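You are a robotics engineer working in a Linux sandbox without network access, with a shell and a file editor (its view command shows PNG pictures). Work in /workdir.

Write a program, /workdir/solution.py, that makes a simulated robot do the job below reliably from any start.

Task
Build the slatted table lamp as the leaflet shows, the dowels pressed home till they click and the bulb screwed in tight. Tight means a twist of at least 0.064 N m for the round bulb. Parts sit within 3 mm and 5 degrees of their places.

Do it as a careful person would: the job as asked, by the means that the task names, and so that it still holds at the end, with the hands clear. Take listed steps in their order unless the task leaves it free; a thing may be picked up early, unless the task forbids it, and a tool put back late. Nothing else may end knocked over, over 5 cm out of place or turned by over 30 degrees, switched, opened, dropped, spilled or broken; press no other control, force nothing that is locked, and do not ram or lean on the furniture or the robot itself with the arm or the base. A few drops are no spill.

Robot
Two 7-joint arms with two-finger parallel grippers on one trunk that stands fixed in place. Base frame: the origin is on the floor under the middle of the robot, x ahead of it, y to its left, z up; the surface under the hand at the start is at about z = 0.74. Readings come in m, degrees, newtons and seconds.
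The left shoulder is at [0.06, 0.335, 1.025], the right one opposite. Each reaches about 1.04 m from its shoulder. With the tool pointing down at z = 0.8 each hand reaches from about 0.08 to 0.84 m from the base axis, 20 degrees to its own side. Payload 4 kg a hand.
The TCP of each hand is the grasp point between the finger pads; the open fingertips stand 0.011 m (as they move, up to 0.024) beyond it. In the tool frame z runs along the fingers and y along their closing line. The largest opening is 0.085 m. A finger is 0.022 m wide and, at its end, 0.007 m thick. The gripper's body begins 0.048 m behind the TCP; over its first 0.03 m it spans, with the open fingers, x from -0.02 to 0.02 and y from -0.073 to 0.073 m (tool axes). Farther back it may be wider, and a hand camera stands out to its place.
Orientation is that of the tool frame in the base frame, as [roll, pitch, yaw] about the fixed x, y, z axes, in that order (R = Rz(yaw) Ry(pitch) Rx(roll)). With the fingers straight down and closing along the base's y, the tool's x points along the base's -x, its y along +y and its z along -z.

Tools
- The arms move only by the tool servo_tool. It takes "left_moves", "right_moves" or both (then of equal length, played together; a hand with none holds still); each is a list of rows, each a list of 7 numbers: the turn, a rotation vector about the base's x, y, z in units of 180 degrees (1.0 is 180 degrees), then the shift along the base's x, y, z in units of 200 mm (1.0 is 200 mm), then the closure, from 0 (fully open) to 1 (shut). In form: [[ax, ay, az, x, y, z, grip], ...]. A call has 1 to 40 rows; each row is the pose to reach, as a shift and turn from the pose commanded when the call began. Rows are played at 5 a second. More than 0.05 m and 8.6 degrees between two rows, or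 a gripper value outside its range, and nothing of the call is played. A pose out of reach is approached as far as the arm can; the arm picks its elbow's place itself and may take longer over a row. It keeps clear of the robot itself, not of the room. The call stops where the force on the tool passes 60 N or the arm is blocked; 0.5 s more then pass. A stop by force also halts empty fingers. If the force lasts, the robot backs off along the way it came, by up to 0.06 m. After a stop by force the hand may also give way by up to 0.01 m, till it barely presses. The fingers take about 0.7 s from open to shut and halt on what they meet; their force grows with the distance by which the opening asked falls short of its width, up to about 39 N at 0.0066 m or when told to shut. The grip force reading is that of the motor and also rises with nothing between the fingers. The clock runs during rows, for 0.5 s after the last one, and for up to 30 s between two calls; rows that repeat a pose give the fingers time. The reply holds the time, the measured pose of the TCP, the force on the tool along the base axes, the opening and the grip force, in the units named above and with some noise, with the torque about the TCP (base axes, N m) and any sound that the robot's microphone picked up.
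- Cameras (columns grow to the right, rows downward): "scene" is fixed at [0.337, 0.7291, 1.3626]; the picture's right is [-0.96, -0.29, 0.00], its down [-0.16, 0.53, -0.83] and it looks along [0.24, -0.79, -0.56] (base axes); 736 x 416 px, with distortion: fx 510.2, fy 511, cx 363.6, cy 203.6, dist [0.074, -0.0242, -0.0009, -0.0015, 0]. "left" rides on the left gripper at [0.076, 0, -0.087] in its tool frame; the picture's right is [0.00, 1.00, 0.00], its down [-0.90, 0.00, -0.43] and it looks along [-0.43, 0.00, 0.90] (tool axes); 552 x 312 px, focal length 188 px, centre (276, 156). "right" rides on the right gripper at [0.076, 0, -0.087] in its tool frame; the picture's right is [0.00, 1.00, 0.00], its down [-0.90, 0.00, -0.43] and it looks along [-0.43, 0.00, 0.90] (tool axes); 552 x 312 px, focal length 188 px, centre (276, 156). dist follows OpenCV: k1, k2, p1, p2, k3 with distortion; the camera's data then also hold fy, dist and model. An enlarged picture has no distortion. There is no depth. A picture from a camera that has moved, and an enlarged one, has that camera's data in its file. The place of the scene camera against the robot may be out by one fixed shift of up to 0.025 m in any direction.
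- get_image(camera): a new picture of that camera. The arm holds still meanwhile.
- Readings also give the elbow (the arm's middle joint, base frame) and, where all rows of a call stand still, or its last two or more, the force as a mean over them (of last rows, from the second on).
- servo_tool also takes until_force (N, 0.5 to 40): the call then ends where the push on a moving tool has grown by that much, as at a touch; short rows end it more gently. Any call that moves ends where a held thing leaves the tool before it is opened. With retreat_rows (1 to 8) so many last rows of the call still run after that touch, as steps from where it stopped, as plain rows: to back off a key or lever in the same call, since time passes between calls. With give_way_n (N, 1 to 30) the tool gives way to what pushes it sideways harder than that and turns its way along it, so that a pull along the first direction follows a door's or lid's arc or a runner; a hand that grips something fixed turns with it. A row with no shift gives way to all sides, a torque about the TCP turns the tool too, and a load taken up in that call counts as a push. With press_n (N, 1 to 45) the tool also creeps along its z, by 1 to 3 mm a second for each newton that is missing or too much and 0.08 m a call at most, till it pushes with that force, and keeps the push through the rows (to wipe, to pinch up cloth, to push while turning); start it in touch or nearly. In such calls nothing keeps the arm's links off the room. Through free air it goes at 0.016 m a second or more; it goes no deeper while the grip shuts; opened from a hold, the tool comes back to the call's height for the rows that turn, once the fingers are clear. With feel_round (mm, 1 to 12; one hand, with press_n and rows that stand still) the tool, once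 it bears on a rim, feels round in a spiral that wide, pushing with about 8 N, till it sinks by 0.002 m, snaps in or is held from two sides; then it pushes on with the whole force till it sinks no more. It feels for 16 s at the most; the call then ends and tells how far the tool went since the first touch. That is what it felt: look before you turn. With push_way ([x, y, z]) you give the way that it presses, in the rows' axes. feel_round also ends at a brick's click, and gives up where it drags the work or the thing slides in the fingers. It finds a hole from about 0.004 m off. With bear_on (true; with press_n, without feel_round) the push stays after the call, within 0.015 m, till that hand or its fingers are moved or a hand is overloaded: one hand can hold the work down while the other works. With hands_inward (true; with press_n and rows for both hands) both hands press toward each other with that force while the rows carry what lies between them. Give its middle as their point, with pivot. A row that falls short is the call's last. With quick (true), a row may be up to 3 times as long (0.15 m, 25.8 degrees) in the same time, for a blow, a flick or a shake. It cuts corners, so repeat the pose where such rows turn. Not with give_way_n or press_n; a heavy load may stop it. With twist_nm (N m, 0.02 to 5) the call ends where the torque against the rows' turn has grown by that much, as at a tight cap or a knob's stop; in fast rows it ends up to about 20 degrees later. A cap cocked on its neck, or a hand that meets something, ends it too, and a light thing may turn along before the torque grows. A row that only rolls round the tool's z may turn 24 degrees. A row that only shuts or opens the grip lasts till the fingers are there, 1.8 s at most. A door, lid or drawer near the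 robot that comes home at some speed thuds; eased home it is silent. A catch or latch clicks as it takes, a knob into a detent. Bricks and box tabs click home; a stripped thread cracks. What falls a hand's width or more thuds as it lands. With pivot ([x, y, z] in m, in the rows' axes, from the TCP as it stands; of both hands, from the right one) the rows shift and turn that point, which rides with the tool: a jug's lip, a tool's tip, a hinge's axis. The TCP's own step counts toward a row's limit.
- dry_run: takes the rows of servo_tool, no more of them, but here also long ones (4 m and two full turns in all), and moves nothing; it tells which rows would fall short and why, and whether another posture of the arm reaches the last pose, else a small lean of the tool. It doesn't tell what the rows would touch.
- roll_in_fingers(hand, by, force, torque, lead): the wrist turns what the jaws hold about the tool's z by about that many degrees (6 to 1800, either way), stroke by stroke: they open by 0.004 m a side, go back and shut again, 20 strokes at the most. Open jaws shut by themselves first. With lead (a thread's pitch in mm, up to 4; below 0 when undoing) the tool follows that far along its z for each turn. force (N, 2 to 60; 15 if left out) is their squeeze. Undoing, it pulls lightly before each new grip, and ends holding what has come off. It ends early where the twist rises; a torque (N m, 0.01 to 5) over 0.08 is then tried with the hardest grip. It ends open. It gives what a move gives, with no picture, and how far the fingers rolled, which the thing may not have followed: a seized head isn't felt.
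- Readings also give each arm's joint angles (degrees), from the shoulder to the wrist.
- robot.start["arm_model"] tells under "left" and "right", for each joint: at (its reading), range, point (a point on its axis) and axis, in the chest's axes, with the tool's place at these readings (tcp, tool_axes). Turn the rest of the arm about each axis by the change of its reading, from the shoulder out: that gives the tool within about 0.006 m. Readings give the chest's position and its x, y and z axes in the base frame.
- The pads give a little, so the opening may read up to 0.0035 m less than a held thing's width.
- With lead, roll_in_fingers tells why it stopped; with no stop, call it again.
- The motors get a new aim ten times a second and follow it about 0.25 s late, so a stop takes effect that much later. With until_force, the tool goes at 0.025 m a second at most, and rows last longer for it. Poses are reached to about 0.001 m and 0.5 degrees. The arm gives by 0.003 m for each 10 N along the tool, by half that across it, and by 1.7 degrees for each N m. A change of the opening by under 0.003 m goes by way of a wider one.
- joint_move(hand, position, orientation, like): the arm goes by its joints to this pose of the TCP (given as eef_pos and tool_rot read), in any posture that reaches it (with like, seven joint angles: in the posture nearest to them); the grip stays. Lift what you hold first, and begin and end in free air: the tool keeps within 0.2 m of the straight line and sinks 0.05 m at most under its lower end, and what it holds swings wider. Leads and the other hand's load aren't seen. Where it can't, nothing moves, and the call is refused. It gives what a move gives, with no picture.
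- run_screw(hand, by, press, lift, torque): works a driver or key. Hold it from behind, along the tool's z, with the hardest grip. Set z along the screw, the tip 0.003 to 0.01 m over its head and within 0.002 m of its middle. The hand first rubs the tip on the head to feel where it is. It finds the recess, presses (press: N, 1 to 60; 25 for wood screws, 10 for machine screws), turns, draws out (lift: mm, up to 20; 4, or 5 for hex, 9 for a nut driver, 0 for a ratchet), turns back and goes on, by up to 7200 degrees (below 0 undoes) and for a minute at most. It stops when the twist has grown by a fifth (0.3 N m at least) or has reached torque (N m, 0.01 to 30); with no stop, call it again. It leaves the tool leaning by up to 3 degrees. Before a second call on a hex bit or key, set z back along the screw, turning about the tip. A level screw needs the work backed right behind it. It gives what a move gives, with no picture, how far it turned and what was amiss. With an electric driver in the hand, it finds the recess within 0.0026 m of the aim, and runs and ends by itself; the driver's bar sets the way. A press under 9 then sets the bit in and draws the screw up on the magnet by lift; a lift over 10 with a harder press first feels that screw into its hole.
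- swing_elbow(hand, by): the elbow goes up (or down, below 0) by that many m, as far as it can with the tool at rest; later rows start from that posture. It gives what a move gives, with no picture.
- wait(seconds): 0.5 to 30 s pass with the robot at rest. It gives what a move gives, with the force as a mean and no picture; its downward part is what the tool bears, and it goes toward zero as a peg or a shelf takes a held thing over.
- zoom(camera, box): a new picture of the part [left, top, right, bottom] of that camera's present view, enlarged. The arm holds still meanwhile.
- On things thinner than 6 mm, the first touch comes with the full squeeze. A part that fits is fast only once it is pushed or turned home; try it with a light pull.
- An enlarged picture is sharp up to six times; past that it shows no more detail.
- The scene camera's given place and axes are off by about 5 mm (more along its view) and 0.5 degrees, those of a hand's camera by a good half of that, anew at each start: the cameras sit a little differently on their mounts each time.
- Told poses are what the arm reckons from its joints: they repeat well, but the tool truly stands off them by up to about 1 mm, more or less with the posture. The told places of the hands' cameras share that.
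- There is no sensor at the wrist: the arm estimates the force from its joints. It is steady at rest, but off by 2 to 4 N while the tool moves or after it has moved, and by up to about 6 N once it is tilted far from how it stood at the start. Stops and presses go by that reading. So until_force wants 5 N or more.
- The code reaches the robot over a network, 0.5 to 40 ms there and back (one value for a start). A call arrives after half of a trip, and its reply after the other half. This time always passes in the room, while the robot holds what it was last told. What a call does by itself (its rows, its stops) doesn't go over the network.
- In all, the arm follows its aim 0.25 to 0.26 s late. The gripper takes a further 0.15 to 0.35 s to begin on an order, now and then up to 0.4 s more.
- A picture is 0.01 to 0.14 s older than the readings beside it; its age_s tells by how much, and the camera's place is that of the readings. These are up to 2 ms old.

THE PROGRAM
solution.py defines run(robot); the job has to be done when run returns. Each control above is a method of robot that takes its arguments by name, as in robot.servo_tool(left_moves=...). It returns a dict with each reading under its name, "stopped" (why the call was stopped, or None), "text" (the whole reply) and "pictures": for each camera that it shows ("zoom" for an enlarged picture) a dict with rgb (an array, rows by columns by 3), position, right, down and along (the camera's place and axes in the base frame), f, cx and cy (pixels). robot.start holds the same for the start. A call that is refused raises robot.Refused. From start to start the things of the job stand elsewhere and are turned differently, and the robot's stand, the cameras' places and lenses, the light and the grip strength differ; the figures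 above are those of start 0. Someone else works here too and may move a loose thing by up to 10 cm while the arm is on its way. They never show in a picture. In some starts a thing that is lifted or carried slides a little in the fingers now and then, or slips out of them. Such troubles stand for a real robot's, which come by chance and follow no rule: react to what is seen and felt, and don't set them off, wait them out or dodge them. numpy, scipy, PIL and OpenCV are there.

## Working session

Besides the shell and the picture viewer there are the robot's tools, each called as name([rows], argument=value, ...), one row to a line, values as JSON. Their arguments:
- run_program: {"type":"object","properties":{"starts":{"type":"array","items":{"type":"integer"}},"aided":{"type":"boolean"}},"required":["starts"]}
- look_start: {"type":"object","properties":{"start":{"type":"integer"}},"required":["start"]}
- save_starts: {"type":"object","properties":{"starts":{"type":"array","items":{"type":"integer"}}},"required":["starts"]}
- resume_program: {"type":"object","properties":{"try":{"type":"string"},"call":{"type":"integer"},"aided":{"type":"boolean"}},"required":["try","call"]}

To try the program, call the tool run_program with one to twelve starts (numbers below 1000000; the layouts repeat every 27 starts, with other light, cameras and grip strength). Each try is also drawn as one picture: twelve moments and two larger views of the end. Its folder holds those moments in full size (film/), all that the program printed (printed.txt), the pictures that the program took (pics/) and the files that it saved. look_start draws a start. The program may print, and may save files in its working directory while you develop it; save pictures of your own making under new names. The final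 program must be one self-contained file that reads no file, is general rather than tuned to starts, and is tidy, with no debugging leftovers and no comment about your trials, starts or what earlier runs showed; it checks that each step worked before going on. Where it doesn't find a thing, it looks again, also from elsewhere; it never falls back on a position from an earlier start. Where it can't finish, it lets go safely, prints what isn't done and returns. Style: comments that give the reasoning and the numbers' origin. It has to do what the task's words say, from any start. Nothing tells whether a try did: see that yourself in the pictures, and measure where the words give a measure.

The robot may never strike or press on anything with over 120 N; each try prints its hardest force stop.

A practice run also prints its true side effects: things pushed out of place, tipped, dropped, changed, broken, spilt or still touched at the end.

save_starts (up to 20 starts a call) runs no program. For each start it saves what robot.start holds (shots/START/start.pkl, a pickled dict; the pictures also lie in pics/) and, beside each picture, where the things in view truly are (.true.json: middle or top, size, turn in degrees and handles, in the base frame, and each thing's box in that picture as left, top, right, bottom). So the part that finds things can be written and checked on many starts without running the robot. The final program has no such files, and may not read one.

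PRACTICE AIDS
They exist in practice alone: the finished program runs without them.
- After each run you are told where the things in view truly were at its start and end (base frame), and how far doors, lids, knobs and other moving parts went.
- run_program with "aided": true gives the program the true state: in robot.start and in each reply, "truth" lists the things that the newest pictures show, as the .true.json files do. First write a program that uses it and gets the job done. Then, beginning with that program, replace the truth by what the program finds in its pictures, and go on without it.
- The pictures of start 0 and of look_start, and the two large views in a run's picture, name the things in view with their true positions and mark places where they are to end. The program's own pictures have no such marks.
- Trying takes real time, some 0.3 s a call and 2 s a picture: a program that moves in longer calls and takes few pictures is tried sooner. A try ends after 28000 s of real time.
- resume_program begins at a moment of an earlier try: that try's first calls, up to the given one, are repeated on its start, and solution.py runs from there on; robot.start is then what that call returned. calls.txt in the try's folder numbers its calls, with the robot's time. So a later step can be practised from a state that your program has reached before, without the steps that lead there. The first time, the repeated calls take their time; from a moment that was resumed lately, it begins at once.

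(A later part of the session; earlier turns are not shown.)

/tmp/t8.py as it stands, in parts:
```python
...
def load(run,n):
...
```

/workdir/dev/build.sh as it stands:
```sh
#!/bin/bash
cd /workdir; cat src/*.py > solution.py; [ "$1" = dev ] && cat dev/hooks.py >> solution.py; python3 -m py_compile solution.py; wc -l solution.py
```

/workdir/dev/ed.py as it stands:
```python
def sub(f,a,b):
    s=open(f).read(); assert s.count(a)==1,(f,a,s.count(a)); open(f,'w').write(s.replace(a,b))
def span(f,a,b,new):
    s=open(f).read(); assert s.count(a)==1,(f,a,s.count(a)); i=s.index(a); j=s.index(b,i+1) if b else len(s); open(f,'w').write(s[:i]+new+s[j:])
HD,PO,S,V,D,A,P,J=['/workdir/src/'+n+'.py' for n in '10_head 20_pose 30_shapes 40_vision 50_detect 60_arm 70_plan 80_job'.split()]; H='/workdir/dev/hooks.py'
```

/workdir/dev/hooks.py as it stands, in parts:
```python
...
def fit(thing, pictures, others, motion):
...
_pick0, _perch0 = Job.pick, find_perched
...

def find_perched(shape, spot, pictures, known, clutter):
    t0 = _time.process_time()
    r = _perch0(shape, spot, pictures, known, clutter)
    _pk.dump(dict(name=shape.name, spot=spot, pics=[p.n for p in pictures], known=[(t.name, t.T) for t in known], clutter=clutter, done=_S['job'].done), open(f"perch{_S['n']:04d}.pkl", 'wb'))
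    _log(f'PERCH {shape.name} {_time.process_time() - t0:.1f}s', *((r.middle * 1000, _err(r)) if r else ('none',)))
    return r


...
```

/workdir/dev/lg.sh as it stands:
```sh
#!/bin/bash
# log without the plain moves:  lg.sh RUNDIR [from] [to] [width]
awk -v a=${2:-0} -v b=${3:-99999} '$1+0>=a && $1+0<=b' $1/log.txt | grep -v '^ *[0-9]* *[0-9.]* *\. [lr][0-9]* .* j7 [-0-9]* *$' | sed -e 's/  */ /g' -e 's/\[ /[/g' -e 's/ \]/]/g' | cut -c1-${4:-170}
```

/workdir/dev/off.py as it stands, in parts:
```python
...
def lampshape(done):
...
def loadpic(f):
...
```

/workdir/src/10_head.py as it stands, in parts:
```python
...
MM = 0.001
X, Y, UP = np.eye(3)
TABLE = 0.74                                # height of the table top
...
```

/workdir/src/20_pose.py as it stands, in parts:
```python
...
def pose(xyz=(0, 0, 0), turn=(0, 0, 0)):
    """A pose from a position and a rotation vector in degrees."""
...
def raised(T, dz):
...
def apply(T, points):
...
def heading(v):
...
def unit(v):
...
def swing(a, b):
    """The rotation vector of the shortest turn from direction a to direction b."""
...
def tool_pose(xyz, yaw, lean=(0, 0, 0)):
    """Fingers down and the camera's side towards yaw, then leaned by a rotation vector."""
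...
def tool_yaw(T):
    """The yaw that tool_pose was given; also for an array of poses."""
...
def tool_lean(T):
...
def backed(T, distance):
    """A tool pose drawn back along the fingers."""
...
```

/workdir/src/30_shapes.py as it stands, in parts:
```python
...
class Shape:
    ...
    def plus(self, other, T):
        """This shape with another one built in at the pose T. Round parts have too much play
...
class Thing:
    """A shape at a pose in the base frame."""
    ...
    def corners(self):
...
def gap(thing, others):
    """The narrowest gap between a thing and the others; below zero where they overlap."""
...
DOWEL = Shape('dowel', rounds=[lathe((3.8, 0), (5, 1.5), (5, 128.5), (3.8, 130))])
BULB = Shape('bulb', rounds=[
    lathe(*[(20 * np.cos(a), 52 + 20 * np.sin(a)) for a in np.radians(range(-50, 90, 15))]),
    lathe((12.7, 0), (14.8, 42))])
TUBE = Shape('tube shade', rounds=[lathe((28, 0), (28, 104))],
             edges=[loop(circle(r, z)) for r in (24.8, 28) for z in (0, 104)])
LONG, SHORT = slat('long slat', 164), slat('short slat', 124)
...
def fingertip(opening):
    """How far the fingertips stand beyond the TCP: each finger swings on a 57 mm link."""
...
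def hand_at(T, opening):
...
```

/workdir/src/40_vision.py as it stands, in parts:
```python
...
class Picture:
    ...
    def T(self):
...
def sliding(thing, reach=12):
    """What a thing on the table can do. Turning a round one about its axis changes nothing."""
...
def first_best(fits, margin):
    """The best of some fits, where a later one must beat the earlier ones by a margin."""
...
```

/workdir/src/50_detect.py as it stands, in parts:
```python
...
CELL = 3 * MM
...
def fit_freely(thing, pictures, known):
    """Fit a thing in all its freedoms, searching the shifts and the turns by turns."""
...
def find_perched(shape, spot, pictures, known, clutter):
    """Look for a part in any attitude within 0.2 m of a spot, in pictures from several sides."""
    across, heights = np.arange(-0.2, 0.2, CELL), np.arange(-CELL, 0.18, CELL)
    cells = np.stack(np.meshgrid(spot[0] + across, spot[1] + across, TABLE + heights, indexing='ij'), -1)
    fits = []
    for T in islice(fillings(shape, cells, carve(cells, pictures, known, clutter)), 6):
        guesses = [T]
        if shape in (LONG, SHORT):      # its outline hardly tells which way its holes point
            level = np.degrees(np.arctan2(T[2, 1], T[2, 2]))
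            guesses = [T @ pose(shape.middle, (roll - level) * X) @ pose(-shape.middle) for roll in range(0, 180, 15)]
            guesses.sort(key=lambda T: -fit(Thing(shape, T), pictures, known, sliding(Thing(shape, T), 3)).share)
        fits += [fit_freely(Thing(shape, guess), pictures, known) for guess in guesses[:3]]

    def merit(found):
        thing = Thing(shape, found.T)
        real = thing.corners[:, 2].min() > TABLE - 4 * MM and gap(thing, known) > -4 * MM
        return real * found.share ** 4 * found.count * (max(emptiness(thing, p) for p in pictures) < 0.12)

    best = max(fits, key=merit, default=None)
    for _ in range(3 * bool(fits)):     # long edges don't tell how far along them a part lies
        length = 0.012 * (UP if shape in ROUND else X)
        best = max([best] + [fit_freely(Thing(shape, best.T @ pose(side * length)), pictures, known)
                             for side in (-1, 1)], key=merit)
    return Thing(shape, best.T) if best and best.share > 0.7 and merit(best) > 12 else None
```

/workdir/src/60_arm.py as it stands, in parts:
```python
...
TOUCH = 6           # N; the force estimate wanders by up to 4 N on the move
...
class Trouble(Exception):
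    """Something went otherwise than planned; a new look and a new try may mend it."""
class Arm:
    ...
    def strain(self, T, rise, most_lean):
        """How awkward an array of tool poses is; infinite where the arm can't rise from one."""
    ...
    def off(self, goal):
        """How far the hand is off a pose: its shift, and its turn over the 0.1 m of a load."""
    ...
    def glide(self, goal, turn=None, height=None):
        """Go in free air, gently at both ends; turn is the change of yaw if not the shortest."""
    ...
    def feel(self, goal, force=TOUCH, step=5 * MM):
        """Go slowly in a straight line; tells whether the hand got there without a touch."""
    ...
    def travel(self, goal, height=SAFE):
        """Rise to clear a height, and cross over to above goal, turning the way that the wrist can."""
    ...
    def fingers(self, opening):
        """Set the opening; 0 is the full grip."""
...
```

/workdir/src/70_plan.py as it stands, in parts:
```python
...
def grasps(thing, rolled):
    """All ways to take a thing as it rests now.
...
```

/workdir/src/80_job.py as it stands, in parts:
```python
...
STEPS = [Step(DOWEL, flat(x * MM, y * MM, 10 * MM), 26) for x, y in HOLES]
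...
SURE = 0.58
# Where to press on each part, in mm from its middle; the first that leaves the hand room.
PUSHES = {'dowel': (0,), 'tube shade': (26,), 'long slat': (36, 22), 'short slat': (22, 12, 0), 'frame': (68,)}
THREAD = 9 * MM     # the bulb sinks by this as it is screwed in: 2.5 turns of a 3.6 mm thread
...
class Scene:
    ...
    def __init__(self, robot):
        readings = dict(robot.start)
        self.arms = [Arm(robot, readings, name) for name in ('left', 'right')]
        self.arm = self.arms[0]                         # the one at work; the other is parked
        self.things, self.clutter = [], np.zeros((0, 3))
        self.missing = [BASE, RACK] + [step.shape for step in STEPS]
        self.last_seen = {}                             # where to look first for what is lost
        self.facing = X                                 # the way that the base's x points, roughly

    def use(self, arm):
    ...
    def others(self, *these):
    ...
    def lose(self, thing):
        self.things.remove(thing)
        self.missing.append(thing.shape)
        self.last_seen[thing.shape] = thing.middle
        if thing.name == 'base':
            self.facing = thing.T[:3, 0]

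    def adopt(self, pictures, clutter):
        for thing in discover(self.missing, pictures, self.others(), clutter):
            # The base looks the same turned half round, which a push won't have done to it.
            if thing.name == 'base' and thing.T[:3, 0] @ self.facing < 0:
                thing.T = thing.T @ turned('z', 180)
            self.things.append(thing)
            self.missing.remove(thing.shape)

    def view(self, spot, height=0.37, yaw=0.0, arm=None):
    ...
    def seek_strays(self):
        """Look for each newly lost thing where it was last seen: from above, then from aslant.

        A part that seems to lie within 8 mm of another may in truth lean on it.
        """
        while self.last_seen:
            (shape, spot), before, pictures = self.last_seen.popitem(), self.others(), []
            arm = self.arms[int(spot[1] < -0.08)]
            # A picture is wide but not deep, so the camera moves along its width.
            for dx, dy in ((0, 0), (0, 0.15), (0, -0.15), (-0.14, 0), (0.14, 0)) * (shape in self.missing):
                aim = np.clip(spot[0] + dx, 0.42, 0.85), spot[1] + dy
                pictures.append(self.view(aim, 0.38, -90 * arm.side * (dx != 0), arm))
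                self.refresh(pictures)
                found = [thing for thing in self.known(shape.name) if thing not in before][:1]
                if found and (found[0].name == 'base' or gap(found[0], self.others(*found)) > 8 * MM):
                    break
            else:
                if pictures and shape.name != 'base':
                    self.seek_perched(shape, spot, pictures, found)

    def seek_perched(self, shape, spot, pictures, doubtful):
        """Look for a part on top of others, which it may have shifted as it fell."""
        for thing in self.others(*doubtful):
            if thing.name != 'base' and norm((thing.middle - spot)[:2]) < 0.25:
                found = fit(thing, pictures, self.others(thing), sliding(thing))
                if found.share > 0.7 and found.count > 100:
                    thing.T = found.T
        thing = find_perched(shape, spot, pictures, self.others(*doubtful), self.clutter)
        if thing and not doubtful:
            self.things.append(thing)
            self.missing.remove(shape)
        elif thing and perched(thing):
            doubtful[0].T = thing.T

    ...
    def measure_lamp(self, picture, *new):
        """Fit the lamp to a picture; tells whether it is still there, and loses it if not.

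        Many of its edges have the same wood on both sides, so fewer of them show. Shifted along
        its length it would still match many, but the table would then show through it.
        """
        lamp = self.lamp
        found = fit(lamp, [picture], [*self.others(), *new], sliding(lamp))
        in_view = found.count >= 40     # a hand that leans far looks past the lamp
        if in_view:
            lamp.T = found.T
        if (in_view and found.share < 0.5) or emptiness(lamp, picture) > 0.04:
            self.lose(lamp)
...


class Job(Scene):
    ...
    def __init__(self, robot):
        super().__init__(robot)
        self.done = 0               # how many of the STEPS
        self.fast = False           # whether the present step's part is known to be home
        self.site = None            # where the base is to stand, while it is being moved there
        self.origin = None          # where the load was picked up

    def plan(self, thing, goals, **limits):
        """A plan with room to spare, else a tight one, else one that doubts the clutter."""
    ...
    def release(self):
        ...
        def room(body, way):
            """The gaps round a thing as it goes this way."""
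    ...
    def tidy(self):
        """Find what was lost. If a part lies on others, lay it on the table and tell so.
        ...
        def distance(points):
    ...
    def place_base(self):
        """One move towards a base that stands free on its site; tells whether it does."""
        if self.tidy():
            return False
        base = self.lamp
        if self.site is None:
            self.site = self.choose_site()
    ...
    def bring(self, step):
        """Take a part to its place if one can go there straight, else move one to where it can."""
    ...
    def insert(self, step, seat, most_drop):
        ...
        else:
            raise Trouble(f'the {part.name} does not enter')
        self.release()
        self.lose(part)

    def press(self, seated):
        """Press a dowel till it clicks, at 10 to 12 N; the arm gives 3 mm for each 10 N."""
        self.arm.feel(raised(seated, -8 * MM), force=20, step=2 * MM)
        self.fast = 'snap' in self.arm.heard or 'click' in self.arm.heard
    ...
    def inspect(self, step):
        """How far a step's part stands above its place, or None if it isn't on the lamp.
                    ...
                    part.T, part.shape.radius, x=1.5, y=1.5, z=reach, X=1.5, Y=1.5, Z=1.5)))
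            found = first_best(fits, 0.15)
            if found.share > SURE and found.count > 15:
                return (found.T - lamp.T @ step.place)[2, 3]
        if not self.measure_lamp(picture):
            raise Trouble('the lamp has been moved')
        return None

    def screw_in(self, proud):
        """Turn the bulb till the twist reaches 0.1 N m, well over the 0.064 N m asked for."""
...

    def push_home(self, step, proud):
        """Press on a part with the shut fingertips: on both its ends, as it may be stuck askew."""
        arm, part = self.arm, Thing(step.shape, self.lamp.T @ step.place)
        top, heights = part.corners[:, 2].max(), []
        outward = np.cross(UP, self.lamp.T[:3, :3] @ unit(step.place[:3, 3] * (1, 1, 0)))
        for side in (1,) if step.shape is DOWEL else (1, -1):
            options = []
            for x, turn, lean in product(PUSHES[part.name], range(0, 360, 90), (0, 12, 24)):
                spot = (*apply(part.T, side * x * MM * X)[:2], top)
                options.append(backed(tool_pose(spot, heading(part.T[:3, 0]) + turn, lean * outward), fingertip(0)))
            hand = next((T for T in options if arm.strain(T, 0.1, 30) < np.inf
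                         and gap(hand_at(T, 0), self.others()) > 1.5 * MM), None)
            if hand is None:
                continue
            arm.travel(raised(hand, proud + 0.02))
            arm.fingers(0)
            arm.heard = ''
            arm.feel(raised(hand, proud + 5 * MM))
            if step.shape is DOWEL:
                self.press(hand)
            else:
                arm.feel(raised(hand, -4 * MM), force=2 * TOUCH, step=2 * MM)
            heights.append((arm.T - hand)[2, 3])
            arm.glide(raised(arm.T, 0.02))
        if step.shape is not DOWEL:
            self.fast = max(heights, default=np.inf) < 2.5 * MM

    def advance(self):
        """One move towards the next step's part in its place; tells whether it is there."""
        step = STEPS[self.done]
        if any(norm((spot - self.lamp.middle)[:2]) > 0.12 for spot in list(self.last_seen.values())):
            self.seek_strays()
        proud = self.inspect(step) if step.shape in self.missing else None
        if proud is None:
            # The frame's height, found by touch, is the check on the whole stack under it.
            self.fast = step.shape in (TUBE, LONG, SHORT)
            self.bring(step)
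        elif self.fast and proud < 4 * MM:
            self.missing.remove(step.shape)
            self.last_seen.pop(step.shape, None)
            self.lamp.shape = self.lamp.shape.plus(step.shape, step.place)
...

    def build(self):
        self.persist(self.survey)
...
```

```bash
cd /workdir && cat > /tmp/e.py <<'E'
exec(open('/workdir/dev/ed.py').read())
sub(J,"""# Where to press on each part, in mm from its middle; the first that leaves the hand room.
PUSHES = {'dowel': (0,), 'tube shade': (26,), 'long slat': (36, 22), 'short slat': (22, 12, 0), 'frame': (68,)}""",
"""# Where to press on each part, in mm from its middle; on a slat, between the shade and a dowel.
PUSHES = {'dowel': (0,), 'tube shade': (26,), 'long slat': (36, 42), 'short slat': (22, 12), 'frame': (68,)}""")
span(J,"    def push_home(self, step, proud):","    def build(self):",'''    def push_home(self, step, proud):
        """Press on a part with the shut fingertips: on both its ends, as it may be stuck askew."""
        part, heights = Thing(step.shape, self.lamp.T @ step.place), []
        top = part.corners[:, 2].max()
        outward = np.cross(UP, self.lamp.T[:3, :3] @ unit(step.place[:3, 3] * (1, 1, 0)))
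        for side in (1,) if step.shape is DOWEL else (1, -1):
            hands = [backed(tool_pose((*apply(part.T, side * x * MM * X)[:2], top),
                                      heading(part.T[:3, 0]) + turn, lean * outward), fingertip(0))
                     for lean, x, turn in product((0, 12, 24), PUSHES[part.name], range(0, 360, 90))]
            options = [(arm, T) for arm in (self.arm, *self.arms) for T in hands if arm.strain(T, 0.1, 30) < np.inf]
            if not options:
                raise Trouble(f'the {part.name} is out of reach')
            arm, hand = max(options, key=lambda option: min(gap(hand_at(option[1], 0), self.others()), 1 * MM))
            self.use(arm).travel(raised(hand, proud + 0.02))
            arm.fingers(0)
            arm.feel(raised(hand, proud + 5 * MM))
            if step.shape is DOWEL:
                self.press(hand)
            else:
                arm.feel(raised(hand, -5 * MM), force=2 * TOUCH, step=2 * MM)
            heights.append((arm.T - hand)[2, 3])
            arm.glide(raised(arm.T, 0.02))
        self.fast = np.abs(heights).max() < 2.5 * MM
        if max(heights) < -2.5 * MM:    # nothing is there: from above, a slat looks like the one below
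            self.bring(step)

    def advance(self):
        """One move towards the next step's part in its place; tells whether it is there."""
        step = STEPS[self.done]
        place = Thing(step.shape, self.lamp.T @ step.place).middle
        if any(norm((lost.middle - place)[:2]) > 0.012 for lost in list(self.last_seen.values())):
            self.seek_strays()
        proud = self.inspect(step) if step.shape in self.missing else None
        if proud is None:
            self.bring(step)
        elif self.fast and proud < 4 * MM:
            self.missing.remove(step.shape)
            self.last_seen.pop(step.shape, None)
            self.lamp.shape = self.lamp.shape.plus(step.shape, step.place)
            self.done, self.fast = self.done + 1, False
            return True
        elif step.shape is BULB:
            self.screw_in(proud)
        else:
            self.push_home(step, proud)
        return False

''')
sub(J,"""        else:
            raise Trouble(f'the {part.name} does not enter')
        self.release()
        self.lose(part)
""","""        else:
            raise Trouble(f'the {part.name} does not enter')
        self.release()
        self.lose(part)
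        # The frame's height is always felt: that is the check on the whole stack under it.
        self.fast = self.fast or step.shape in (TUBE, LONG, SHORT)
""")
sub(J,"""        if self.tidy():
            return None
        lamp = self.lamp
        seat =""","""        self.fast = False
        if self.tidy():
            return None
        lamp = self.lamp
        seat =""")
sub(J,"""            found = first_best(fits, 0.15)
            if found.share > SURE and found.count > 15:
                return (found.T - lamp.T @ step.place)[2, 3]
""","""            found = first_best(fits, 0.15)
            if found.share > SURE and found.count > 15:
                # Unless it is in by 3 mm, it merely lies on top.
                entered = found.T[2, 3] < TABLE + (step.entry - 3) * MM
                return (found.T - lamp.T @ step.place)[2, 3] if entered else None
""")
sub(J,"""        found = fit(lamp, [picture], [*self.others(), *new], sliding(lamp))
""","""        found = first_best([fit(lamp, [picture], [*self.others(), *new], sliding(lamp, reach))
                            for reach in (3, 12)], 0.02)
""")
sub(J,"self.last_seen[thing.shape] = thing.middle","self.last_seen[thing.shape] = thing")
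sub(J,"self.last_seen = {}                             # where to look first for what is lost","self.last_seen = {}                             # what is newly lost, as it was last seen")
sub(J,"""            (shape, spot), before, pictures = self.last_seen.popitem(), self.others(), []
            arm =""","""            (shape, lost), before, pictures = self.last_seen.popitem(), self.others(), []
            spot = lost.middle
            arm =""")
sub(J,"self.seek_perched(shape, spot, pictures, found)","self.seek_perched(lost, pictures, found)")
sub(J,"def seek_perched(self, shape, spot, pictures, doubtful):","def seek_perched(self, lost, pictures, doubtful):")
sub(J,"norm((thing.middle - spot)[:2]) < 0.25:","norm((thing.middle - lost.middle)[:2]) < 0.25:")
sub(J,"find_perched(shape, spot, pictures, self.others(*doubtful), self.clutter)","find_perched(lost, pictures, self.others(*doubtful), self.clutter)")
sub(J,"""            self.things.append(thing)
            self.missing.remove(shape)
        elif""","""            self.things.append(thing)
            self.missing.remove(thing.shape)
        elif""")
sub(D,'''def find_perched(shape, spot, pictures, known, clutter):
    """Look for a part in any attitude within 0.2 m of a spot, in pictures from several sides."""
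    across, heights = np.arange(-0.2, 0.2, CELL), np.arange(-CELL, 0.18, CELL)
    cells = np.stack(np.meshgrid(spot[0] + across, spot[1] + across, TABLE + heights, indexing='ij'), -1)
    fits = []
''','''def find_perched(lost, pictures, known, clutter):
    """Look for a part in any attitude within 0.2 m of where it was, in pictures from several sides."""
    shape, (x, y, _) = lost.shape, lost.middle
    across, heights = np.arange(-0.2, 0.2, CELL), np.arange(-CELL, 0.18, CELL)
    cells = np.stack(np.meshgrid(x + across, y + across, TABLE + heights, indexing='ij'), -1)
    # After a short fall it lies much as it was held, on the first thing under it.
    fallen = Thing(shape, lost.T)
    while min(gap(fallen, known), fallen.corners[:, 2].min() - TABLE) > 1 * MM:
        fallen.T = raised(fallen.T, -2 * MM)
    fits = [fit_freely(Thing(shape, fit(fallen, pictures, known, sliding(fallen, 25)).T), pictures, known)]
''')
sub(D,"""    best = max(fits, key=merit, default=None)
    for _ in range(3 * bool(fits)):     # long""","""    best = max(fits, key=merit)
    for _ in range(3):      # long""")
sub(D,"if best and best.share > 0.7","if best.share > 0.7")
sub(H,"def find_perched(shape, spot, pictures, known, clutter):\n","def find_perched(lost, pictures, known, clutter):\n    shape, spot = lost.shape, lost.T\n")
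sub(H,"_perch0(shape, spot, pictures, known, clutter)","_perch0(lost, pictures, known, clutter)")
E
python3 /tmp/e.py; bash dev/build.sh dev; cat > /tmp/t9.py <<'E'
exec(open('/workdir/dev/off.py').read())
ps=[loadpic(f'/workdir/runs/014_start88/p{n:04d}.pkl') for n in (664,666,668,670,672)]
q=loadpic('/workdir/runs/014_start88/p0647.pkl'); lamp=[t for t in q.things if t.name=='base'][0]; lamp.shape=lampshape(13)
lost=q.in_front[1]; print(lost.middle,[t for t in ps[0].d['truth'] if 'frame' in t['name']])
known=[lamp]+ps[0].things
t0=time.time(); r=find_perched(lost,ps,known,np.array([[2.,2,2]])); print(r and (r.middle,heading(r.T[:3,0]),r.T[2,2]),time.time()-t0)
E
python3 /tmp/t9.py
```

```text
1987 solution.py
[ 0.4015 -0.0998  0.9092] [{'name': 'lamp frame', 'centre': [0.415, -0.108, 0.889], 'size': [0.164, 0.124, 0.018], 'yaw': 24.0, 'tilt': 0, 'foot_top_z': [0.88, 0.898]}]
(array([ 0.4154, -0.109 ,  0.8889]), np.float64(-156.33544894265884), np.float64(0.9999978577444356)) 12.577326774597168
```

```bash
cd /workdir && ls runs/014_start91/perch* runs/014_start67/perch*; bash dev/lg.sh runs/014_start67 0 9999 150 | grep -v "genexpr\|fit_freely\|seek_perched " | tail -22;  bash dev/lg.sh runs/014_start91 0 9999 150 | grep -v "genexpr\|fit_freely\|seek_perched " | grep -A14 "INJECT" | tail -15; cat /tmp/t8.py
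```

```text
runs/014_start67/perch0161.pkl
runs/014_start91/perch0148.pkl
 165 344.4 FIT measure long slat share 1.00 n 119 moved [-1. -0.7 0.] [0. 0. 0.] err [-0.4 0.8 0.] yaw 0.4 tilt 0.0/0
 165 344.4 FIT measure long slat share 0.66 n 122 moved [-2. -0.9 0.] [0. -0. 0.1] err [-1.3 0.6 1.] yaw 0.5 tilt 90.0/0
 166 349.9 . l24u6 [649.2 210.2 818.1] [-180. 0. -85.] F [0.6 -0.1 0.8] w38.1 j1 -10 j2 61 j7 46 
 167 349.9 FIT measure long slat share 0.99 n 117 moved [0.3 0.1 0.] [0. 0. -0.] err [-0. 0.9 0.] yaw 0.4 tilt 0.0/0
 167 349.9 FIT measure long slat share 0.60 n 99 moved [-0.5 -0.1 0.] [0. -0. 0.] err [-0.9 0.8 1.] yaw 0.4 tilt 90.0/0
 168 352.9 . l12u6 [650.2 210.1 768.1] [-180. 0. -85.] F [1.3 0.3 1.7] w38.1 j1 -9 j2 65 j7 44 
 170 356.0 > put_down [640. 240. 740.]y150
 174 361.5 FIT measure_load long slat share 0.85 n 60 moved [0. 0.1 -0.] [-0. 0. 0.1] err [0.1 1. 0.2] yaw -0.0 tilt 0.2/0
 174 361.5 FIT measure_load long slat share 0.88 n 60 moved [-0.2 0.2 -0.8] [0.1 0.2 0.1] err [-0.2 1.1 -0.5] yaw 0.0 tilt 0.2/0
 174 361.5 FIT measure_load long slat share 0.85 n 60 moved [-0.1 0.3 1.] [1.8 3.1 0.1] err [-0.1 1.2 1.3] yaw -0.0 tilt 3.5/0
 174 361.5 FIT measure_load long slat share 0.88 n 60 moved [-0.2 0.2 -0.6] [-0.3 0.3 0.1] err [-0.2 1.1 -0.4] yaw 0.0 tilt 0.2/0
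 175 367.8 . l28u6 [676.6 218.9 798.7] [180. -0. -30.] F [1.8 0.4 0.9] w24.1 j1 -6 j2 62 j7 -0 
 176 371.3 . l15u6 [676.5 218.8 768.4] [-180. -0. -30.] F [0.4 -0.3 3.9] w24.1 j1 -6 j2 65 j7 -2 
 176 371.3 > release
 178 374.8 < relocate True cpu 0.5
 178 374.8 > bring dowel
 178 374.8 > seek_strays
 178 374.8 > free dowel[716. 346. 761.]
 178 374.8 > relocate dowel[716. 346. 761.]
 178 374.8 < relocate False cpu 1.8
 178 374.8 !! Unfinished there is no way to grip the dowel
 178 374.8 > recover
 133 297.2 INJECTED DROP dowel
 136 303.1 !! Trouble the dowel slipped out of the fingers
 136 303.1 > recover
 137 304.6 > lose dowel[663. 250. 964.]
 138 305.9 > seek_strays
 140 307.8 DISC 1 wanted 1 pics 0.3s:
 142 310.4 DISC 1 wanted 2 pics 0.4s:
 144 314.2 DISC 1 wanted 3 pics 0.5s:
 146 319.8 DISC 1 wanted 4 pics 0.5s:
 148 322.9 DISC 1 wanted 5 pics 0.6s:
 148 322.9 PERCH dowel 3.0s none
 148 322.9 > inspect dowel
 150 330.8 FIT inspect base share 0.99 n 208 moved [-0.2 -0.4 0.] [0. 0. -0.] err [0.1 -0.5 -0.] yaw -0.5 tilt 0.0/0
 150 330.8 FIT inspect dowel share 0.09 n 56 moved [-0.8 0.3 -0.] [-0.1 -0.1 0.] err [-0.4 91.3 -0.] tilt 0.1/1
 152 338.8 FIT inspect base share 0.96 n 237 moved [-0.2 -0. 0.] [0. 0. -0.] err [-0.1 -0.6 -0.] yaw -0.5 tilt 0.0/0
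exec(open('/workdir/dev/off.py').read())
TN={v.name:k for k,v in NAMES.items()}
def load(run,n):
    d=pickle.load(open(f'/workdir/runs/{run}/perch{n:04d}.pkl','rb'))
    P=[loadpic(f'/workdir/runs/{run}/p{k:04d}.pkl') for k in d['pics']]
    K=[Thing(lampshape(d['done']) if n=='base' else SH[n],T) for n,T in d['known']]
    tr={tuple(t['centre']):t for p in P for t in p.d['truth'] if t['name']==TN[d['name']]}
    return d,P,K,list(tr.values())
f0=fit_freely
def fit_freely(t,p,k):
    r=f0(t,p,k); n=Thing(t.shape,r.T); print('  ',t.middle,t.T[:3,2].round(2),'->',n.middle,r.T[:3,2].round(2),round(r.share,2),r.count,round(max(emptiness(n,q) for q in p),2)); G.append(n); return r
if __name__=='__main__':
  ims=[]
  for a in sys.argv[1:]:
    run,n=a.split(':'); d,P,K,tr=load('013_start'+run,int(n)); G=[]
    print(a,d['name'],d['spot'],[(t['centre'],t['tilt']) for t in tr], 'known',[k.middle.round(3).tolist() for k in K if k.name==d['name']])
    t=find_perched(SH[d['name']],d['spot'],P,K,d['clutter']); print(' =>',t and t.middle)
    c=min(tr,key=lambda t:t['centre'][2] if d['name']=='dowel' else norm((t['centre']-d['spot'])[:2]))['centre']
    for p in P:
        im=draw(p,K+G[:1],3); q=p.project(np.array(c))*3
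        ims.append(cv2.getRectSubPix(im,(330,300),tuple(map(float,q))))
  save(ims,5)
```

```bash
cd /workdir && sed -i "s/load('013_start'+run,int(n))/load(run,int(n))/; s/t=find_perched(SH\[d\['name'\]\],d\['spot'\],P/t=find_perched(Thing(SH[d['name']],d['spot'] if np.ndim(d['spot'])==2 else pose(d['spot']-SH[d['name']].middle)),P/; s/print(a,d\['name'\],d\['spot'\],/print(a,d['name'],/; s/t\['centre'\]-d\['spot'\])/t['centre']-(d['spot'] if np.ndim(d['spot'])==1 else d['spot'][:3,3]))/; s/K+G\[:1\]/K+([t] if t else G[1:2])/" /tmp/t8.py; python3 /tmp/t8.py 014_start91:148 014_start67:161
```

```text
014_start91:148 dowel [([0.77, 0.33, 0.811], 0), ([0.77, 0.29, 0.811], 0), ([0.719, 0.226, 0.768], 89), ([0.375, -0.006, 0.815], 1)] known [[0.771, 0.33, 0.811], [0.771, 0.29, 0.811]]
   [0.6467 0.2233 0.826 ] [0. 0. 1.] -> [0.6476 0.2222 0.8268] [0.07 0.07 1.  ] 0.28 210 0.14
   [0.6646 0.2398 0.7993] [-0.3  -0.1   0.95] -> [0.6652 0.2414 0.7945] [-0.21 -0.05  0.98] 0.22 101 0.11
   [0.7137 0.2132 0.769 ] [ 0.68 -0.7   0.23] -> [0.714  0.2093 0.7726] [ 0.7  -0.7   0.17] 0.35 260 0.05
   [0.701  0.2258 0.7677] [-0.71  0.7  -0.06] -> [0.7034 0.2264 0.7638] [-0.8   0.59  0.13] 0.35 174 0.0
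   [0.6995 0.2394 0.7957] [ 0.37 -0.06  0.93] -> [0.6894 0.2395 0.7911] [ 0.47 -0.23  0.85] 0.43 217 0.1
   [0.7214 0.2154 0.767 ] [ 0.79 -0.6   0.13] -> [0.7279 0.2123 0.7701] [ 0.82 -0.57  0.08] 0.41 270 0.0
   [0.7131 0.2201 0.778 ] [ 0.65 -0.54  0.54] -> [0.7108 0.223  0.7859] [ 0.7  -0.5   0.51] 0.52 254 0.0
   [0.7182 0.2192 0.7691] [ 0.82 -0.57  0.08] -> [0.7191 0.2196 0.7712] [ 0.85 -0.53  0.07] 0.48 270 0.0
   [0.7377 0.2055 0.7711] [ 0.82 -0.57  0.08] -> [0.7372 0.2058 0.771 ] [ 0.8  -0.59  0.08] 0.39 270 0.0
   [0.7089 0.226  0.7704] [ 0.85 -0.53  0.07] -> [0.705  0.2327 0.7665] [ 0.91 -0.41 -0.03] 0.71 207 0.0
   [0.7292 0.2133 0.772 ] [ 0.85 -0.53  0.07] -> [0.733  0.2122 0.7733] [ 0.84 -0.53  0.13] 0.43 270 0.01
   [0.7089 0.226  0.7704] [ 0.85 -0.53  0.07] -> [0.705  0.2327 0.7665] [ 0.91 -0.41 -0.03] 0.71 207 0.0
   [0.7292 0.2133 0.772 ] [ 0.85 -0.53  0.07] -> [0.733  0.2122 0.7733] [ 0.84 -0.53  0.13] 0.43 270 0.01
 => None
014_start67:161 dowel [([0.714, 0.346, 0.761], 105), ([0.501, -0.111, 0.815], 0), ([0.395, 0.008, 0.815], 1), ([0.373, -0.081, 0.815], 1)] known []
   [0.7521 0.3521 0.8309] [0. 0. 1.] -> [0.7494 0.3508 0.8338] [ 0.03 -0.06  1.  ] 0.17 236 0.78
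   [0.7048 0.3487 0.767 ] [ 0.85 -0.3   0.44] -> [0.7065 0.3494 0.7589] [ 0.91 -0.31  0.27] 0.92 261 0.03
   [0.7072 0.3451 0.7583] [ 0.88 -0.39  0.26] -> [0.7057 0.3497 0.7585] [ 0.92 -0.31  0.25] 0.92 259 0.04
   [0.7109 0.3484 0.7449] [ 0.94 -0.33 -0.06] -> [0.717  0.3469 0.7518] [ 0.96 -0.29  0.02] 0.79 185 0.0
   [0.6856 0.3554 0.755 ] [-0.91  0.37 -0.19] -> [0.6818 0.3579 0.752 ] [-0.92  0.32 -0.25] 0.79 253 0.13
   [0.6956 0.3531 0.7557] [ 0.91 -0.31  0.27] -> [0.693  0.354  0.7548] [ 0.91 -0.32  0.26] 0.83 261 0.11
   [0.7175 0.3457 0.7621] [ 0.91 -0.31  0.27] -> [0.7158 0.3463 0.7613] [ 0.91 -0.31  0.26] 0.93 261 0.0
   [0.7048 0.35   0.7581] [ 0.91 -0.31  0.26] -> [0.7031 0.3505 0.7577] [ 0.91 -0.32  0.26] 0.89 260 0.05
   [0.7268 0.3426 0.7644] [ 0.91 -0.31  0.26] -> [0.7305 0.3413 0.7655] [ 0.91 -0.31  0.26] 0.78 260 0.0
   [0.7048 0.35   0.7581] [ 0.91 -0.31  0.26] -> [0.7031 0.3505 0.7577] [ 0.91 -0.32  0.26] 0.89 260 0.05
   [0.7268 0.3426 0.7644] [ 0.91 -0.31  0.26] -> [0.7305 0.3413 0.7655] [ 0.91 -0.31  0.26] 0.78 260 0.0
 => [0.7158 0.3463 0.7613]
```

View /tmp/m.png

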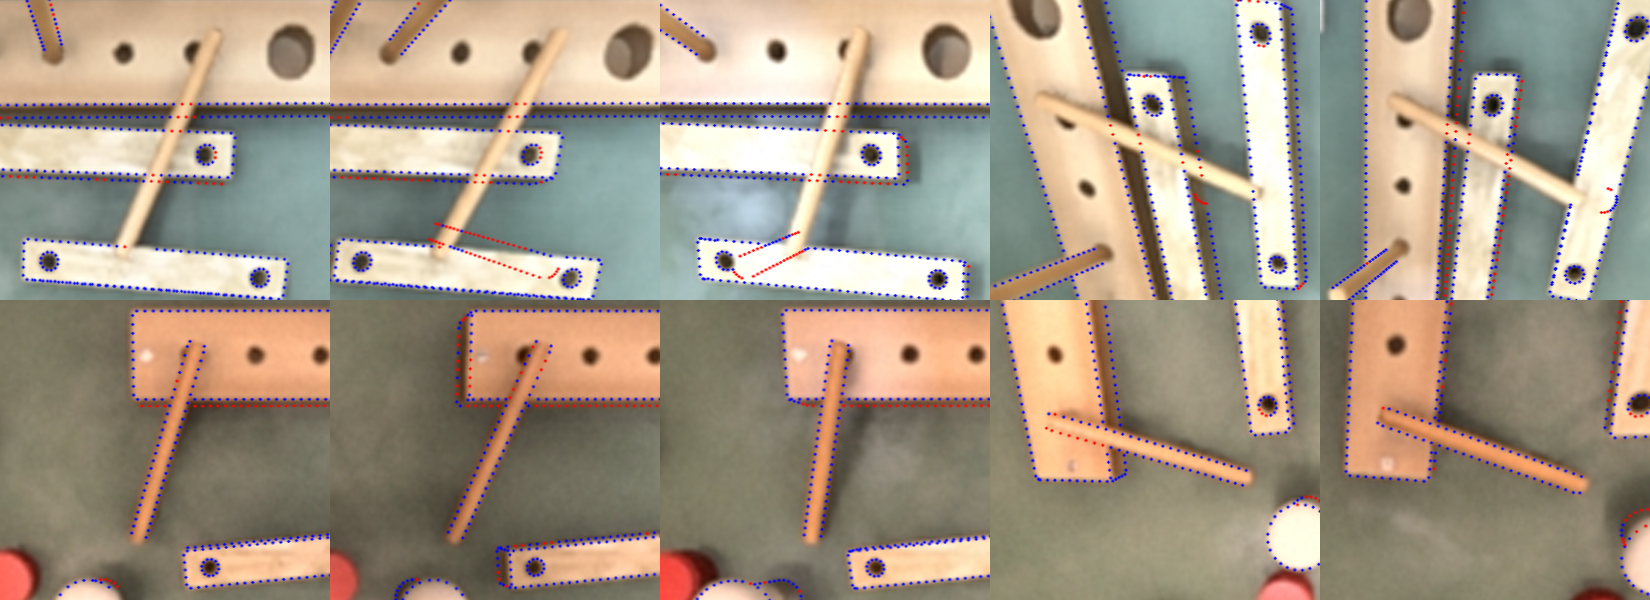

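```bash
cd /workdir && cat /tmp/q.py | head -40; bash dev/lg.sh runs/014_start67 161 165 150 | grep -v "genexpr\|fit_freely\|seek_perched " | head
```

```text
src=open('/tmp/p.py').read(); exec(src[:src.index('for s in (range')])
import copy
class J2(J):
    def lose(s,t):
        if sys._getframe(1).f_code.co_name!='shove': J.lose(s,t)
name=sys.argv[1]; shape=SH[name]; rng=np.random.default_rng(int(sys.argv[2]))
for s in list(W)[:12]:
    j=J2(R); j.log=[]; j.things=[Thing(SH[n],T) for n,T in W[s][0]]; j.clutter=W[s][1]; j.missing=[]
    j.persist(j.place_base)
    k=max(i for i,st in enumerate(STEPS) if st.shape is shape)
    while j.done<k: j.persist(j.advance)
    state=[(t.shape,t.T) for t in j.things]; out=[]
    for trial in range(3):
        j.things=[Thing(*a) for a in state]; j.done=k; j.missing=[]; j.last_seen={}; j.log=[]
        part=j.known(name)[0]; a,b=part.middle,j.lamp.middle
        while True:
            xy=(a+(b-a)*rng.random())[:2]+rng.normal(0,0.06,2); part.T=flat(*xy,TABLE,rng.uniform(0,360))@POSTURES[name][1][0]
            g=gap(part,j.others(part))
            if 0<g<(0.003 if trial==0 else 1) and part.distance(j.clutter)>0 and xy[0]>0.3: break
        t0=time.time()
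        try: j.persist(j.advance)
        except Unfinished as e: j.log.append('FAIL '+str(e)[:12])
        out.append(f'({xy[0]:.2f},{xy[1]:.2f} g{g*1000:.0f} {time.time()-t0:.0f}s) '+' '.join(j.log[:6]))
    print(s,' | '.join(out),flush=True)
 161 335.2 PERCH dowel 2.7s [715.8 346.3 761.3] err [1.8 0.3 0.3] tilt 74.9/105
 161 335.2 > bring dowel
 161 335.2 > seek_strays
 161 335.2 > free dowel[716. 346. 761.]
 161 335.2 > relocate dowel[716. 346. 761.]
 161 335.2 < relocate False cpu 1.6
 161 335.2 > relocate long slat[647. 253. 751.]
 161 335.2 > pick left long slat at [646.7 252.5 751.] grip [-42. -0. 28.2] lean 0/0 yaw -85/-30 spare 14
 165 344.4 FIT measure long slat share 1.00 n 119 moved [-1. -0.7 0.] [0. 0. 0.] err [-0.4 0.8 0.] yaw 0.4 tilt 0.0/0
 165 344.4 FIT measure long slat share 0.66 n 122 moved [-2. -0.9 0.] [0. -0. 0.1] err [-1.3 0.6 1.] yaw 0.5 tilt 90.0/0
```

```bash
cd /workdir && cat /tmp/p.py | head -50; cat > /tmp/g.py <<'E'
src=open('/tmp/t8.py').read(); exec(src[:src.index('f0=fit_freely')])
d,P,K,tr=load('014_start67',161)
ax=unit(np.array([0.91,-0.31,0.26])); t=Thing(DOWEL,pose((0.7158,0.3463,0.7613),swing(UP,ax))@pose(-DOWEL.middle))
class A0(Arm):
    def __init__(s,n): s.side=n; s.shoulder=np.array([0.06,n*0.335,1.025])
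for g in grasps(t,True):
    T=t.T@g.hand; h=hand_at(T,g.width+0.008)
    print((g.hand[:3,3]*1000).round(),'lean %.0f yaw %.0f'%(norm(tool_lean(T)),tool_yaw(T)),A0(1).strain(T,0.03,58).round(1),'self %.1f'%(gap(h,[t])*1000),[(k.name,round(gap(h,[k])*1000)) for k in K if gap(h,[k])<0.004],'clutter %.0f'%(h.distance(d['clutter'])*1000)) if A0(1).strain(T,0.03,58)<np.inf and tool_yaw(T)>-90 and tool_yaw(T)<90 else 0
E
python3 /tmp/g.py
```

```text
exec(open('/workdir/dev/off.py').read())
W=pickle.load(open('/tmp/worlds.pkl','rb')); SH={s.name:s for s in (BASE,RACK,FRAME,TUBE,BULB,DOWEL,LONG,SHORT)}
class R: start=pickle.load(open('/workdir/shots/0/start.pkl','rb'))
def desc(p):
    a=p.thing.T@p.grasp.hand; b=p.goal@inv(p.grasp.held)
    return f"{p.arm.name[0]}{p.thing.name[:2]}{norm(tool_lean(a)):.0f}/{norm(tool_lean(b)):.0f}"+('T' if p.spare<0.01 else '')
class J(Job):
    def pick(s,p): s.p=p; s.log.append(desc(p))
    def put_down(s,g): s.p.thing.T=g; s.log[-1]='MOVE:'+s.log[-1]
    def insert(s,step,seat,md):
        d=least_drop(s.lamp.T@seat@inv(s.p.grasp.held),s.p.grasp.width,s.others(s.p.thing),md)
        if d: s.log[-1]+=f"d{d*1000:.0f}"
        s.p.thing.T=s.p.goal; s.lose(s.p.thing); s.fast=True
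    def inspect(s,step): return 0
    def use(s,arm):
        class A:
            def __getattr__(a,n): return lambda *x,**k: True
        for n in ('travel','fingers','feel','glide'): setattr(arm,n,lambda *x,**k: True)
        s.log.append('SHOVE'); return arm
    def measure(s,t): pass
for s in (range(27,39) if len(sys.argv)<2 else map(int,sys.argv[1:])):
    t0=time.time(); j=J(R); j.log=[]; j.things=[Thing(SH[n],T) for n,T in W[s][0]]; j.clutter=W[s][1]; j.missing=[]
    try:
        j.persist(j.place_base)
        while j.done<15: j.persist(j.advance)
    except Unfinished as e: j.log.append('FAIL '+str(e))
    print(s,round(time.time()-t0),j.lamp.T[:2,3].round(2),' '.join(j.log))
[-19.   6.  24.] lean 0 yaw -19 0.0 self 4.0 [] clutter 37
[-20.   7.  27.] lean 10 yaw -19 0.3 self 4.0 [] clutter 37
[-21.   7.  23.] lean 10 yaw -19 0.3 self 4.0 [] clutter 28
[-22.   7.  21.] lean 20 yaw -19 1.0 self 4.0 [] clutter 18
[-22.   8.  18.] lean 35 yaw -19 3.1 self 4.0 [('bulb', -5)] clutter 6
[-22.   7.  16.] lean 45 yaw -19 5.1 self 4.0 [('bulb', -16)] clutter 4
[-20.   7.  14.] lean 55 yaw -19 7.6 self 4.0 [('bulb', -16)] clutter 0
[-19.   6. 116.] lean 0 yaw -19 0.3 self 4.0 [('rack', 3)] clutter 70
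[-21.   7. 115.] lean 10 yaw -19 0.3 self 4.0 [('rack', 3)] clutter 70
[-22.   7. 113.] lean 20 yaw -19 1.0 self 4.0 [('rack', 3)] clutter 66
[-22.   8. 110.] lean 35 yaw -19 3.1 self 4.0 [('rack', 3)] clutter 46
[-22.   7. 108.] lean 45 yaw -19 5.1 self 4.0 [('rack', 3)] clutter 43
[-20.   7. 106.] lean 55 yaw -19 7.6 self 4.0 [('rack', 3)] clutter 34
[-19.   6.  47.] lean 0 yaw -19 0.0 self 4.0 [] clutter 53
[-20.   7.  50.] lean 10 yaw -19 0.4 self 4.0 [] clutter 53
[-21.   7.  46.] lean 10 yaw -19 0.3 self 4.0 [] clutter 45
[-22.   7.  44.] lean 20 yaw -19 1.0 self 4.0 [] clutter 39
[-22.   8.  41.] lean 35 yaw -19 3.1 self 4.0 [] clutter 21
[-22.   7.  39.] lean 45 yaw -19 5.1 self 4.0 [('bulb', 0)] clutter 6
[-20.   7.  37.] lean 55 yaw -19 7.6 self 4.0 [('bulb', -10)] clutter -3
[-19.   6.  93.] lean 0 yaw -19 0.1 self 4.0 [('rack', -3)] clutter 63
[-21.   7.  92.] lean 10 yaw -19 0.3 self 4.0 [('rack', 0)] clutter 53
[-22.   7.  90.] lean 20 yaw -19 1.0 self 4.0 [('rack', 1)] clutter 46
[-22.   8.  87.] lean 35 yaw -19 3.1 self 4.0 [('rack', 2)] clutter 41
[-22.   7.  85.] lean 45 yaw -19 5.1 self 4.0 [('rack', 0)] clutter 34
[-20.   7.  83.] lean 55 yaw -19 7.6 self 4.0 [('bulb', -13), ('rack', 0)] clutter 26
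[-19.   6.  70.] lean 0 yaw -19 0.0 self 4.0 [] clutter 54
[-20.   7.  73.] lean 10 yaw -19 0.7 self 4.0 [] clutter 70
[-21.   7.  69.] lean 10 yaw -19 0.3 self 4.0 [] clutter 46
[-22.   7.  67.] lean 20 yaw -19 1.0 self 4.0 [] clutter 43
[-22.   8.  64.] lean 35 yaw -19 3.1 self 4.0 [] clutter 34
[-22.   7.  62.] lean 45 yaw -19 5.1 self 4.0 [('bulb', -10)] clutter 26
[-20.   7.  60.] lean 55 yaw -19 7.6 self 4.0 [('bulb', -13)] clutter 9
```

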